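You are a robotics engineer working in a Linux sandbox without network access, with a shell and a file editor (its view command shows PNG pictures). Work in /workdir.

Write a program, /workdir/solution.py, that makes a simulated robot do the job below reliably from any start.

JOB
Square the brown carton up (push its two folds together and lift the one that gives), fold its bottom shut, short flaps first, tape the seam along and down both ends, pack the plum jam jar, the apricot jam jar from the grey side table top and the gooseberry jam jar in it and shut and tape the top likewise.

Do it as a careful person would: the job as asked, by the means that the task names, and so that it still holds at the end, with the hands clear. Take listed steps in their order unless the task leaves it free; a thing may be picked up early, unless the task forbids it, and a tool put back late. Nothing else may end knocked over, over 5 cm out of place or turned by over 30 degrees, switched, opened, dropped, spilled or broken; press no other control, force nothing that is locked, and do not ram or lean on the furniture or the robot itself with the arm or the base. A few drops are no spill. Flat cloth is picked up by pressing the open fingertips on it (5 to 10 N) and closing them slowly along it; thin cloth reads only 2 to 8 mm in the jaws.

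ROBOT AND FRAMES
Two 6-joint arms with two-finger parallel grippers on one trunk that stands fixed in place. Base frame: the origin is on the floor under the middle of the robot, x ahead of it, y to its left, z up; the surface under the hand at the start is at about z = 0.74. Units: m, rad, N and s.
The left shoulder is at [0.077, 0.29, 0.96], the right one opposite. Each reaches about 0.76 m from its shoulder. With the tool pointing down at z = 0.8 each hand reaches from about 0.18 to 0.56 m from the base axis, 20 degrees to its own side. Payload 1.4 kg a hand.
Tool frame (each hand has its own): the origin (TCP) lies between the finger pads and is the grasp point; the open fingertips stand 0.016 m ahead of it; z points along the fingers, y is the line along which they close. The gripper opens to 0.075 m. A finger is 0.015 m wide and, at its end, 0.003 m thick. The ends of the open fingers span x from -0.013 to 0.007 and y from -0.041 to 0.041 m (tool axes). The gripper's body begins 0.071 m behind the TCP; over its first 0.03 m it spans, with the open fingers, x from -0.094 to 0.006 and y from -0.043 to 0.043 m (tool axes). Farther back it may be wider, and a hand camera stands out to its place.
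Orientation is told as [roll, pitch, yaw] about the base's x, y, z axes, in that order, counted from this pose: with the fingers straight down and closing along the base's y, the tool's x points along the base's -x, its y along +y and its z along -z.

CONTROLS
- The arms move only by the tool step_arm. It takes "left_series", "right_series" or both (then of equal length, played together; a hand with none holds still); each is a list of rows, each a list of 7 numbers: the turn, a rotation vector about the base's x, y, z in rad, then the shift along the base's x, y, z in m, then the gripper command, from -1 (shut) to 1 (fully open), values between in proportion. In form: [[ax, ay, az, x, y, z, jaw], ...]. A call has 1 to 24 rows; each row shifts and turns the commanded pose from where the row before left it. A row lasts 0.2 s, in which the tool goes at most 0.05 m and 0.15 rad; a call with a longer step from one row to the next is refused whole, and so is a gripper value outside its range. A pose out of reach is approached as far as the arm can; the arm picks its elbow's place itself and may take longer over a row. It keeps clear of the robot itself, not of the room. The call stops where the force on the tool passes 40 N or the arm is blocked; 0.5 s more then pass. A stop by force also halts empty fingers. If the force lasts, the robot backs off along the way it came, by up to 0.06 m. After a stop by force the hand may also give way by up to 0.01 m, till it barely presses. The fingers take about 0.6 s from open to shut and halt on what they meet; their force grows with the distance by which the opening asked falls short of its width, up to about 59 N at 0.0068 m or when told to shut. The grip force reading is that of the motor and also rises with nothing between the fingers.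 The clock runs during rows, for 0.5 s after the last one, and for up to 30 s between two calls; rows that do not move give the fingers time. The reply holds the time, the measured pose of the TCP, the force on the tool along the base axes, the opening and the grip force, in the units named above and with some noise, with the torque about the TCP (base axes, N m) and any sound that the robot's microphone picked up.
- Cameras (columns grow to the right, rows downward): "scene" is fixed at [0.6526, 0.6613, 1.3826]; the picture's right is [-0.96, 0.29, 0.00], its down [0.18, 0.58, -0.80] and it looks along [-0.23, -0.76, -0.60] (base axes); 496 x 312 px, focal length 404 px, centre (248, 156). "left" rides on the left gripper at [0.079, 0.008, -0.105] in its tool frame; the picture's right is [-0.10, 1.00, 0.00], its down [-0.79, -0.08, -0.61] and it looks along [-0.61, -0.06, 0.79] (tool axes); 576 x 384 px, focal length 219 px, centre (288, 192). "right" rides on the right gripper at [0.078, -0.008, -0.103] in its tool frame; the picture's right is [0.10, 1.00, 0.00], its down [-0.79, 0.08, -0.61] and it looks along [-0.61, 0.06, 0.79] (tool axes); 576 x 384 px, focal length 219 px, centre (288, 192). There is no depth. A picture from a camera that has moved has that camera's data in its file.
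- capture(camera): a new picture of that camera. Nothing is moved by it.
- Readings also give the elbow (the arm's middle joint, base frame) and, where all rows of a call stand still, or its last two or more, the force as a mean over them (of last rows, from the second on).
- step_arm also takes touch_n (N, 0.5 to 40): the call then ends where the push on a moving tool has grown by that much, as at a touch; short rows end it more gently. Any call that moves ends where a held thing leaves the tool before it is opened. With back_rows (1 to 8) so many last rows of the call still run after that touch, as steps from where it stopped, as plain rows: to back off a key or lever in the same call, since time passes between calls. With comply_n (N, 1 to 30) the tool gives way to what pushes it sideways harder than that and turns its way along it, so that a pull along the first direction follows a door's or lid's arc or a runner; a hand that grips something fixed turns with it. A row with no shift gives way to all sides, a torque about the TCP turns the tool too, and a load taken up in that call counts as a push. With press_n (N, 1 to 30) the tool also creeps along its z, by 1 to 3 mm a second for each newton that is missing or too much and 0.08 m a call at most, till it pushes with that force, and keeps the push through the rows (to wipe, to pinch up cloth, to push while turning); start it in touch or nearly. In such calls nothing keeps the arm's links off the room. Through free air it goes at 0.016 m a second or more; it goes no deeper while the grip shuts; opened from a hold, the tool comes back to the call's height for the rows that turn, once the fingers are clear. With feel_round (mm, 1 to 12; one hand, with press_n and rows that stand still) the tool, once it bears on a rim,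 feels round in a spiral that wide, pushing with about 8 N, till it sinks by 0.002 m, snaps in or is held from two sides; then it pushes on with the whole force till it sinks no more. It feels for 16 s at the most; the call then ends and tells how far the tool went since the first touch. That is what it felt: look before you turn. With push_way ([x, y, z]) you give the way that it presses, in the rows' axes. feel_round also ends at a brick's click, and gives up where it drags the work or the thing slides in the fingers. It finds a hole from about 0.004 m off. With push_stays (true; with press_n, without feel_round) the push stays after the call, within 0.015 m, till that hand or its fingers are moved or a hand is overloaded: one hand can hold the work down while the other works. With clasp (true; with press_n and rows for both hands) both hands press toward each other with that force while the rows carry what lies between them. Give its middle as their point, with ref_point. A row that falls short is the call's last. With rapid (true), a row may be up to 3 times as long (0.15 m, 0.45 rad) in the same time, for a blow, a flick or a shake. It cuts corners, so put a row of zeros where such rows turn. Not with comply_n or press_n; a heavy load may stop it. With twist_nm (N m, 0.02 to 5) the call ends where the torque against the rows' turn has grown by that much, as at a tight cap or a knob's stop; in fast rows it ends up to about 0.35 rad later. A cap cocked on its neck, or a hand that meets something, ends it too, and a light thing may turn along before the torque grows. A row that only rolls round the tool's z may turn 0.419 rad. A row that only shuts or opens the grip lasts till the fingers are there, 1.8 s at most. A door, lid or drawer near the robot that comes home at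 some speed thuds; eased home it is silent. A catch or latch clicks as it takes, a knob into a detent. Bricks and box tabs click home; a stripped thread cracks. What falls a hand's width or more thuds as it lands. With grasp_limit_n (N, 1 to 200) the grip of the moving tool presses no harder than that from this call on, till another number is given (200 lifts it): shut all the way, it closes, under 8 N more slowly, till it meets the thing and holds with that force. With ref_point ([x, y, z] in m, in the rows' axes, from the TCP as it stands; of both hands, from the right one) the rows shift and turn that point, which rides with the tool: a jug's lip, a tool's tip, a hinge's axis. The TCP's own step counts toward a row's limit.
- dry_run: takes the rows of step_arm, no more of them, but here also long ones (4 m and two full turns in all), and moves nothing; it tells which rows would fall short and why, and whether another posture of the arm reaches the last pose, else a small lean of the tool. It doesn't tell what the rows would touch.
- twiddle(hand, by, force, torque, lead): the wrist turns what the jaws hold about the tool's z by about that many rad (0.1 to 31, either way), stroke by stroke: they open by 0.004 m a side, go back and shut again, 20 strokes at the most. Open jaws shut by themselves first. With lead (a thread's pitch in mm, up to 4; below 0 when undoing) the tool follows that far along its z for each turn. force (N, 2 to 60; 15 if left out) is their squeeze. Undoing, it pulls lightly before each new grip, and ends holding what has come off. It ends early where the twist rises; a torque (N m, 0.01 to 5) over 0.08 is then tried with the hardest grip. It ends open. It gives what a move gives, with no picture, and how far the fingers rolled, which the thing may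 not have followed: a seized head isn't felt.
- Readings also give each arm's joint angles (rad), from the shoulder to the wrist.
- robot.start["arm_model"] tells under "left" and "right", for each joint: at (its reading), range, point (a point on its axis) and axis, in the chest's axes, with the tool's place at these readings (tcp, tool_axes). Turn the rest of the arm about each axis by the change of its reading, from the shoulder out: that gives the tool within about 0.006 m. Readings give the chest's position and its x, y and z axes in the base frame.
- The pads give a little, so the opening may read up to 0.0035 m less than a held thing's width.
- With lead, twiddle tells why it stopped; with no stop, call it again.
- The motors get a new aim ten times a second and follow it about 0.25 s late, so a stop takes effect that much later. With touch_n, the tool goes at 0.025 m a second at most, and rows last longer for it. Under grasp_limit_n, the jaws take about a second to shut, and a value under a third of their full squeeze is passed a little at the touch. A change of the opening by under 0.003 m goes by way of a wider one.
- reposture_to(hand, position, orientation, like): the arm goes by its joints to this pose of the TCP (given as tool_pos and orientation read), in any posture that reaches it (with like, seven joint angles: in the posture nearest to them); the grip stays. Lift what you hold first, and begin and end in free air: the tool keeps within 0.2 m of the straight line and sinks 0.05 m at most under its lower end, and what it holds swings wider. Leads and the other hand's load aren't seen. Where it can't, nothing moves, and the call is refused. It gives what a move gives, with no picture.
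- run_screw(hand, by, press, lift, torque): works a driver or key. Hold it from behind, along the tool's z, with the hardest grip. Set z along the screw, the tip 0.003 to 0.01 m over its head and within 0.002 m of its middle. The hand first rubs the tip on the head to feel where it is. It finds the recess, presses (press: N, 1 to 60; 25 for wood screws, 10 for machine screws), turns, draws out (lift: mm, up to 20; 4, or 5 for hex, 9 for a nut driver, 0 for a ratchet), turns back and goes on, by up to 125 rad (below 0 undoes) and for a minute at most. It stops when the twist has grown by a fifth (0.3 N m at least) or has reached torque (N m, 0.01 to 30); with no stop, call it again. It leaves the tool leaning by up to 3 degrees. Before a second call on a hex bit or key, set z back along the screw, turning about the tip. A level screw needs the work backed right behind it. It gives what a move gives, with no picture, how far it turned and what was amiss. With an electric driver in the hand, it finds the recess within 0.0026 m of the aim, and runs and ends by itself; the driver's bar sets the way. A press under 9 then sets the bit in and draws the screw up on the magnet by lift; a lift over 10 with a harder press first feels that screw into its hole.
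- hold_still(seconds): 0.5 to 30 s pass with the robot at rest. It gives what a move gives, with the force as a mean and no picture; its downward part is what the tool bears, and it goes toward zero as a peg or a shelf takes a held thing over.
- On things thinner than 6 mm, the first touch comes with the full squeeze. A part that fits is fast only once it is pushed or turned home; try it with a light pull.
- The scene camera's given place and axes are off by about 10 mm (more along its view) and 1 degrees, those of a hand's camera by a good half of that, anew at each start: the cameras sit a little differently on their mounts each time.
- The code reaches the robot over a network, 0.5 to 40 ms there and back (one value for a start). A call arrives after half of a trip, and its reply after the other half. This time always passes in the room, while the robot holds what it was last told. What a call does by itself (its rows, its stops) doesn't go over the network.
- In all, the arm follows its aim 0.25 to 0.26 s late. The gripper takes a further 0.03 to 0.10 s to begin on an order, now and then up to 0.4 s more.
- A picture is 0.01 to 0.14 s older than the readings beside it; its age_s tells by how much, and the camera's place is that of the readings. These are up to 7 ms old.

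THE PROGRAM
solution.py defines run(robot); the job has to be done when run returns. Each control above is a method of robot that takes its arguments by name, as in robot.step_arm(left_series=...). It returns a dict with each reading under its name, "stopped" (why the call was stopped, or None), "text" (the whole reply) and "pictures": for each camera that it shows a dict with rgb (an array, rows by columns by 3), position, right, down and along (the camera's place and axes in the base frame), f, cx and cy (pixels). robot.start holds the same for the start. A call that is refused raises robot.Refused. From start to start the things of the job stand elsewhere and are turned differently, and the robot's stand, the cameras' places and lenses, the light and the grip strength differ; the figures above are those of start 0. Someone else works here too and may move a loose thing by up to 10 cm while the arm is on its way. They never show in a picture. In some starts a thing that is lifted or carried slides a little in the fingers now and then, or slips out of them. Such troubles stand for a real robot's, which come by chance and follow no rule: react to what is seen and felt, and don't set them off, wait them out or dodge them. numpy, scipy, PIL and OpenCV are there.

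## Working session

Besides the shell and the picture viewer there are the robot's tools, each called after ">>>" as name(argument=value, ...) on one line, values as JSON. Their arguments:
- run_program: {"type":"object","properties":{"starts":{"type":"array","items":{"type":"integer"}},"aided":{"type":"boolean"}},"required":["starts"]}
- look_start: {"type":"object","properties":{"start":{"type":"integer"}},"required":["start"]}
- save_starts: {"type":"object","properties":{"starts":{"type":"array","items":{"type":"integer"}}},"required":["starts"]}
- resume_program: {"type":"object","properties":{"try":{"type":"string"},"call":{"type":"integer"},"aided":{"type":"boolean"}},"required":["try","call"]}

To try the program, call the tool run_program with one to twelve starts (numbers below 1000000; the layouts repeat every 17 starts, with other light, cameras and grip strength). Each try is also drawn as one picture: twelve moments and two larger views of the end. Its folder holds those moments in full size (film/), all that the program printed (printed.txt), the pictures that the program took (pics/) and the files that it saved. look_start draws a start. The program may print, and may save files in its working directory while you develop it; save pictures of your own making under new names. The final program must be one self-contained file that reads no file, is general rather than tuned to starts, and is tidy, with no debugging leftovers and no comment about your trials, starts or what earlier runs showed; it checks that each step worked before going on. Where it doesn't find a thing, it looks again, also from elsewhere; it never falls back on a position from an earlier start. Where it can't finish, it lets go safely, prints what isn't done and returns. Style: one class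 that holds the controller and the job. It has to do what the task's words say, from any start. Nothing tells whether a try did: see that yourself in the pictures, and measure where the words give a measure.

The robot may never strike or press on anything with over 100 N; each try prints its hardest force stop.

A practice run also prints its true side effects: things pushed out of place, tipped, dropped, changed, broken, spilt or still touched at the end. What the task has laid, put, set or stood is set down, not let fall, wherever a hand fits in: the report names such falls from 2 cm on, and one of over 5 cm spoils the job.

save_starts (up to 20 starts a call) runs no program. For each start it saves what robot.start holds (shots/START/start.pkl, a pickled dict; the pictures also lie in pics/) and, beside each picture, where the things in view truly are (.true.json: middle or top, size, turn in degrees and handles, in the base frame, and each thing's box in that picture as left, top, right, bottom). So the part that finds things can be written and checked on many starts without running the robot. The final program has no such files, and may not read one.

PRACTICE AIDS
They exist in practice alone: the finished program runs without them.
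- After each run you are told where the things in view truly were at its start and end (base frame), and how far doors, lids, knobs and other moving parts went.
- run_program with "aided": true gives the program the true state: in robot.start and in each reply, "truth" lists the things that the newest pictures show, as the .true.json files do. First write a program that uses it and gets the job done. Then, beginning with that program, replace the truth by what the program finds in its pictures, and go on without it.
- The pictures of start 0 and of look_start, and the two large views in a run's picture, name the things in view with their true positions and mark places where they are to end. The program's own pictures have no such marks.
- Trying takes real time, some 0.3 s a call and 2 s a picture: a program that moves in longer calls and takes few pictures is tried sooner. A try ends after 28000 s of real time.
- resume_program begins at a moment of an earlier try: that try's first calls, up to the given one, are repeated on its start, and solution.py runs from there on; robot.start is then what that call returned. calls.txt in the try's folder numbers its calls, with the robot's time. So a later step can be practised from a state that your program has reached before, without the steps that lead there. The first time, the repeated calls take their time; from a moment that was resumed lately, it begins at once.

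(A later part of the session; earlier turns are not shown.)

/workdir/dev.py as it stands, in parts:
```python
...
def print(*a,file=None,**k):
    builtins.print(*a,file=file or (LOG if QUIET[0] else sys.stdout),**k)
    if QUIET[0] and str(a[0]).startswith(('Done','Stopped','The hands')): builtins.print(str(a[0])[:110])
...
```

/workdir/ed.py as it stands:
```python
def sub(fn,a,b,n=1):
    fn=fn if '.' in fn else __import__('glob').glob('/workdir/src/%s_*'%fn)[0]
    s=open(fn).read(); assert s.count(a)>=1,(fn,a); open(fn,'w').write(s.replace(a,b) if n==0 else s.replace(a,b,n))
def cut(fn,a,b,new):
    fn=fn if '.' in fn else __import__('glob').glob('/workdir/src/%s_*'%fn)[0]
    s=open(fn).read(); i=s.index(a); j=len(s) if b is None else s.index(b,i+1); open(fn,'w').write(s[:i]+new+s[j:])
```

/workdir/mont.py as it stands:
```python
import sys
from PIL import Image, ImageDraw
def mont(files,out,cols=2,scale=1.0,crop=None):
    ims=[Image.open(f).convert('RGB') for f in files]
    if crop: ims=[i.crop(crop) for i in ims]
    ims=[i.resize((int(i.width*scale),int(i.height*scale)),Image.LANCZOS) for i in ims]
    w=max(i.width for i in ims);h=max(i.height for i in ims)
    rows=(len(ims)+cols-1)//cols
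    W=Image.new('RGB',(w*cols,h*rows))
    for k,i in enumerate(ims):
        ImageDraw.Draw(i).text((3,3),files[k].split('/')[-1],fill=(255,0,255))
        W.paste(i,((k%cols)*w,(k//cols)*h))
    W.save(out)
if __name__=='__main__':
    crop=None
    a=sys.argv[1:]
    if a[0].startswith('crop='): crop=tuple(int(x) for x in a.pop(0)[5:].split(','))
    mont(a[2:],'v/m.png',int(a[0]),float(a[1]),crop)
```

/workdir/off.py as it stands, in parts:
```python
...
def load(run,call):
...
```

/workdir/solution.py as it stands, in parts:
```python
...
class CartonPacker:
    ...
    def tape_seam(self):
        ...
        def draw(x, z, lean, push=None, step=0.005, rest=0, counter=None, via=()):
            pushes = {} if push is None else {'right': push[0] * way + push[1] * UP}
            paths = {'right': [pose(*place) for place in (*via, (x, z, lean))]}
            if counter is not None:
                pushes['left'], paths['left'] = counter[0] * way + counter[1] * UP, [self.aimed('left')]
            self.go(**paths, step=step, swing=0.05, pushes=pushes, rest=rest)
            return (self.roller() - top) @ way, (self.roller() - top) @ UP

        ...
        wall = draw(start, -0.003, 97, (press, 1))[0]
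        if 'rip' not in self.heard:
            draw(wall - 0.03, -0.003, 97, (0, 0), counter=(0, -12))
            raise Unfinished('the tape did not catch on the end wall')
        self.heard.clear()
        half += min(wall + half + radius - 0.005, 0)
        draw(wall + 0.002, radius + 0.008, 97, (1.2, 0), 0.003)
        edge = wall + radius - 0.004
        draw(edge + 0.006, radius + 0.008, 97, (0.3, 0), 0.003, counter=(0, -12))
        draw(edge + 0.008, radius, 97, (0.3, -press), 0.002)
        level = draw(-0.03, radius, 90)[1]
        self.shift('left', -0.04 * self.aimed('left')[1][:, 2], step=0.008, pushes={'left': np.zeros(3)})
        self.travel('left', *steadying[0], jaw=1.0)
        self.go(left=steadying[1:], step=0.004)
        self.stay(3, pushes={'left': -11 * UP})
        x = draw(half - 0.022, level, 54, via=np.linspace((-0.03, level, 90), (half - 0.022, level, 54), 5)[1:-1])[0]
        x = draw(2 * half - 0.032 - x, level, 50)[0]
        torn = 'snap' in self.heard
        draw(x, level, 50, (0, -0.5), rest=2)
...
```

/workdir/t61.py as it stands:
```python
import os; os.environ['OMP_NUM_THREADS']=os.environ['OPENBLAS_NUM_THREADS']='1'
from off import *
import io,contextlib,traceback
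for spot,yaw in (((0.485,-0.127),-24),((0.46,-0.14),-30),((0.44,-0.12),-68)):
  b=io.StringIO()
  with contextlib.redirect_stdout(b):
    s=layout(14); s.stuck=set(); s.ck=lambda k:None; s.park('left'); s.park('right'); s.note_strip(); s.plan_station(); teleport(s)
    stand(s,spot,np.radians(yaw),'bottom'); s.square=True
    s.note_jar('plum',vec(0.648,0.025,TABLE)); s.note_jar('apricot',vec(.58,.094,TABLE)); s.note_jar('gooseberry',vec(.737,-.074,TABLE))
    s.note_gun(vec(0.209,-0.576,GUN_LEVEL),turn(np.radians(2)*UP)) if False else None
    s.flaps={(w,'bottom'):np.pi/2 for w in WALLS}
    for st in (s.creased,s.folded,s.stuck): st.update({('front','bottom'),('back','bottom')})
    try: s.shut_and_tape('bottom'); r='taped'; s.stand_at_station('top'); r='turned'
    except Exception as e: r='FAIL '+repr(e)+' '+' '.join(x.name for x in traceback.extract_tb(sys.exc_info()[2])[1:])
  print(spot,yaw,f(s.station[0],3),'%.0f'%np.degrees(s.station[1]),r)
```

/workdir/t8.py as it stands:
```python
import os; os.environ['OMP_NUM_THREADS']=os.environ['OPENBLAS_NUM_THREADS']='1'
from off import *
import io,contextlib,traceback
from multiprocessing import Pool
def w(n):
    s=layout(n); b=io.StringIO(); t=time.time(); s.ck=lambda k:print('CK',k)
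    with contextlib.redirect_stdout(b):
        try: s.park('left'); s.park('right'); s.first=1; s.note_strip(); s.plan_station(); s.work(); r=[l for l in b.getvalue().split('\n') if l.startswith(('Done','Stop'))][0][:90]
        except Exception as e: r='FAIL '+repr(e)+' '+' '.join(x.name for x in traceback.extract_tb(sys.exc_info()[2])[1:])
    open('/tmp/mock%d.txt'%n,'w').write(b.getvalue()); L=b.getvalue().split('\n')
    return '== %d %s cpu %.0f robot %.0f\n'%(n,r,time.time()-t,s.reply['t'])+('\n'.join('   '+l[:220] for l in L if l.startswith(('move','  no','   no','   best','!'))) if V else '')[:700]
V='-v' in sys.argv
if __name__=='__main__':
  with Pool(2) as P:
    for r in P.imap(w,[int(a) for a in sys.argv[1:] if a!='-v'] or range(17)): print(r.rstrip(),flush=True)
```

View /workdir/v/a.png

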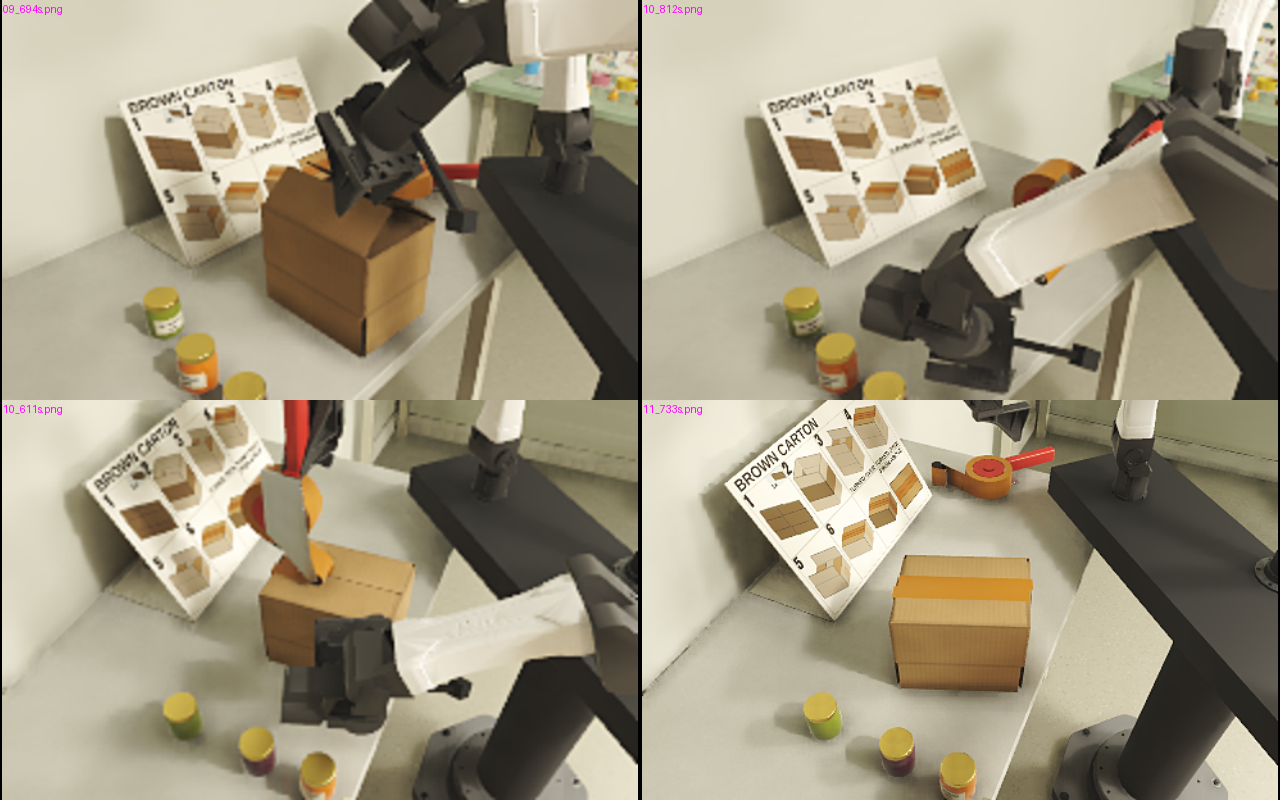

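```bash
cd /workdir && Q=runs/092_start77/pics; cat $Q/514_right.json | cut -c1-600; python mont.py 2 1.3 $Q/511_right.png $Q/514_right.png $Q/464_right.png $Q/517_right.png && cp v/m.png v/a.png
sed -i 's/teleport(s)$/teleport(s); s0=s.send; s.send=lambda g,s=s,s0=s0:(s0(g),s.heard.add("rip"))/' t61.py; timeout 100 python t61.py
cat > t62.py <<'E'
import os; os.environ['OMP_NUM_THREADS']=os.environ['OPENBLAS_NUM_THREADS']='1'
import sys,json,glob,importlib.util,numpy as np
from PIL import Image
from multiprocessing import Pool
sp=importlib.util.spec_from_file_location('sol','/workdir/bak/solution_092.py'); S=importlib.util.module_from_spec(sp); sp.loader.exec_module(S)
import pickle
def pic(fn):
    d=json.load(open(fn[:-3]+'json')); return d
print(pic('/workdir/runs/092_start77/pics/514_right.png').keys())
E
python t62.py
```

```text
{"position": [0.1785, -0.19, 1.0656], "right": [0.7757, 0.0084, 0.6311], "down": [-0.1213, -0.9792, 0.1622], "along": [0.6193, -0.2024, -0.7586], "f": 218.9, "cx": 288.0, "cy": 192.0, "age_s": 0.038}
(0.485, -0.127) -24 (0.452,-0.149,0.740) 131 turned
(0.46, -0.14) -30 (0.452,-0.149,0.740) 131 turned
(0.44, -0.12) -68 (0.452,-0.149,0.740) 131 FAIL Unfinished('the far flap, beside the gun, is out of reach') shut_and_tape tape_seam plan_steadying choose
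dict_keys(['position', 'right', 'down', 'along', 'f', 'cx', 'cy', 'age_s'])
```

View /workdir/v/a.png

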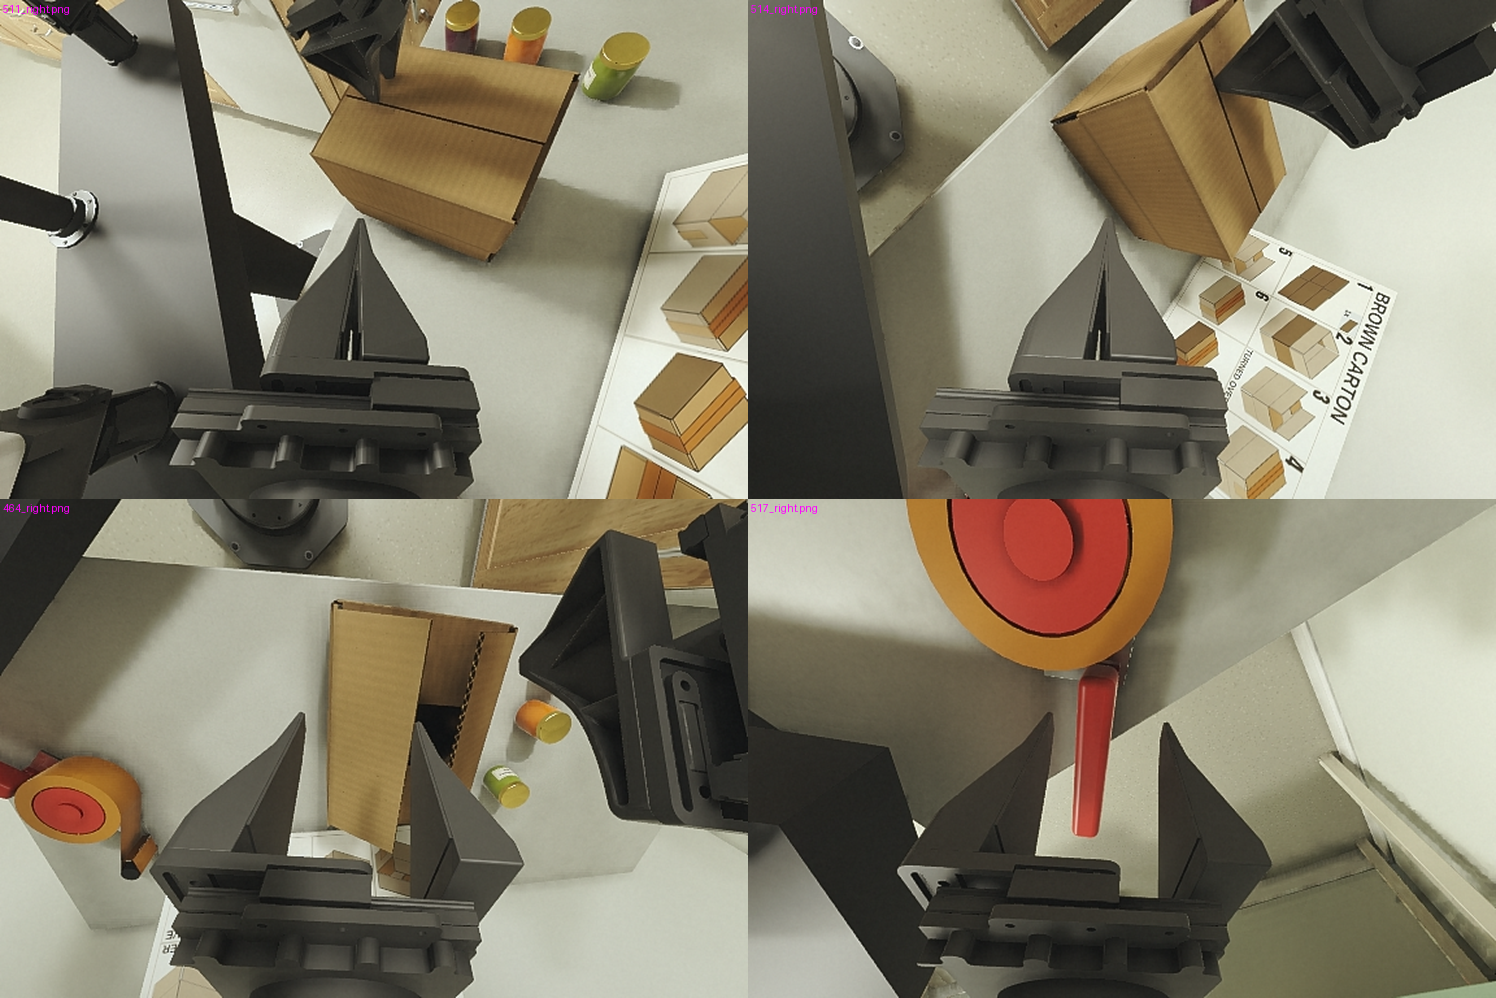

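```bash
cd /workdir && python - <<'E'
from ed import *
sub('f',"""        draw(edge + 0.006, radius + 0.008, 97, (0.3, 0), 0.003, counter=(0, -12))
        draw(edge + 0.008, radius, 97, (0.3, -press), 0.002)
""","""        draw(edge + 0.006, radius + 0.008, 97, (0.3, 0), 0.003)
        draw(edge + 0.008, radius, 97, (0.3, -press), 0.002, counter=(0, -12))
""")
E
timeout 100 python t8.py 0 9 && python build.py && cp solution.py bak/solution_093.py && rm -rf bak/src_093 && cp -r src bak/src_093 && diff bak/solution_092.py solution.py; for d in runs/092_*; do echo $d $(stat -c %y $d/pics/000_left.png | cut -c12-19) $(stat -c %y $d/printed.txt | cut -c12-19); done
```

```text
== 0 Done: the carton holds 3 jars and is taped at both ends. cpu 26 robot 947
== 9 Done: the carton holds 3 jars and is taped at both ends. cpu 27 robot 908
2244 lines; longest 159
524c524
<         self.creased, self.folded, self.taped = set(), set(), set()
---
>         self.creased, self.folded, self.stuck, self.taped = set(), set(), set(), set()
1849,1850c1849,1850
<         draw(edge + 0.006, radius + 0.008, 97, (0.3, 0), 0.003, counter=(0, -12))
<         draw(edge + 0.008, radius, 97, (0.3, -press), 0.002)
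---
>         draw(edge + 0.006, radius + 0.008, 97, (0.3, 0), 0.003)
>         draw(edge + 0.008, radius, 97, (0.3, -press), 0.002, counter=(0, -12))
1858a1859
>         self.stuck.update(self.upper_flaps()[1].values())
2184c2185,2186
<         """Fold the flaps of one end, short ones first, and tape the seam. Over the jars only one short flap can be folded deep."""
---
>         """Fold the flaps of one end, short ones first, and tape the seam. Over the jars only one short flap can be folded deep.
>         Once tape holds the flaps there is none to carry the carton by, so a second strip is laid where it stands."""
2186c2188
<         self.stand_at_station(end, 0.04 if resumed else 0.025)
---
>         self.stand_at_station(end, 0.1 if ('front', end) in self.stuck else 0.04 if resumed else 0.025)
runs/092_start69 00:00:00 13:55:38
runs/092_start70 00:00:00 13:53:55
runs/092_start71 00:00:00 13:54:01
runs/092_start72 00:00:00 13:56:09
runs/092_start73 00:00:00 13:57:08
runs/092_start75 00:00:00 13:54:11
runs/092_start76 00:00:00 13:56:08
runs/092_start77 00:00:00 13:43:59
runs/092_start79 00:00:00 13:57:43
runs/092_start82 00:00:00 13:39:17
runs/092_start83 00:00:00 13:55:55
runs/092_start84 00:00:00 13:54:55
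```

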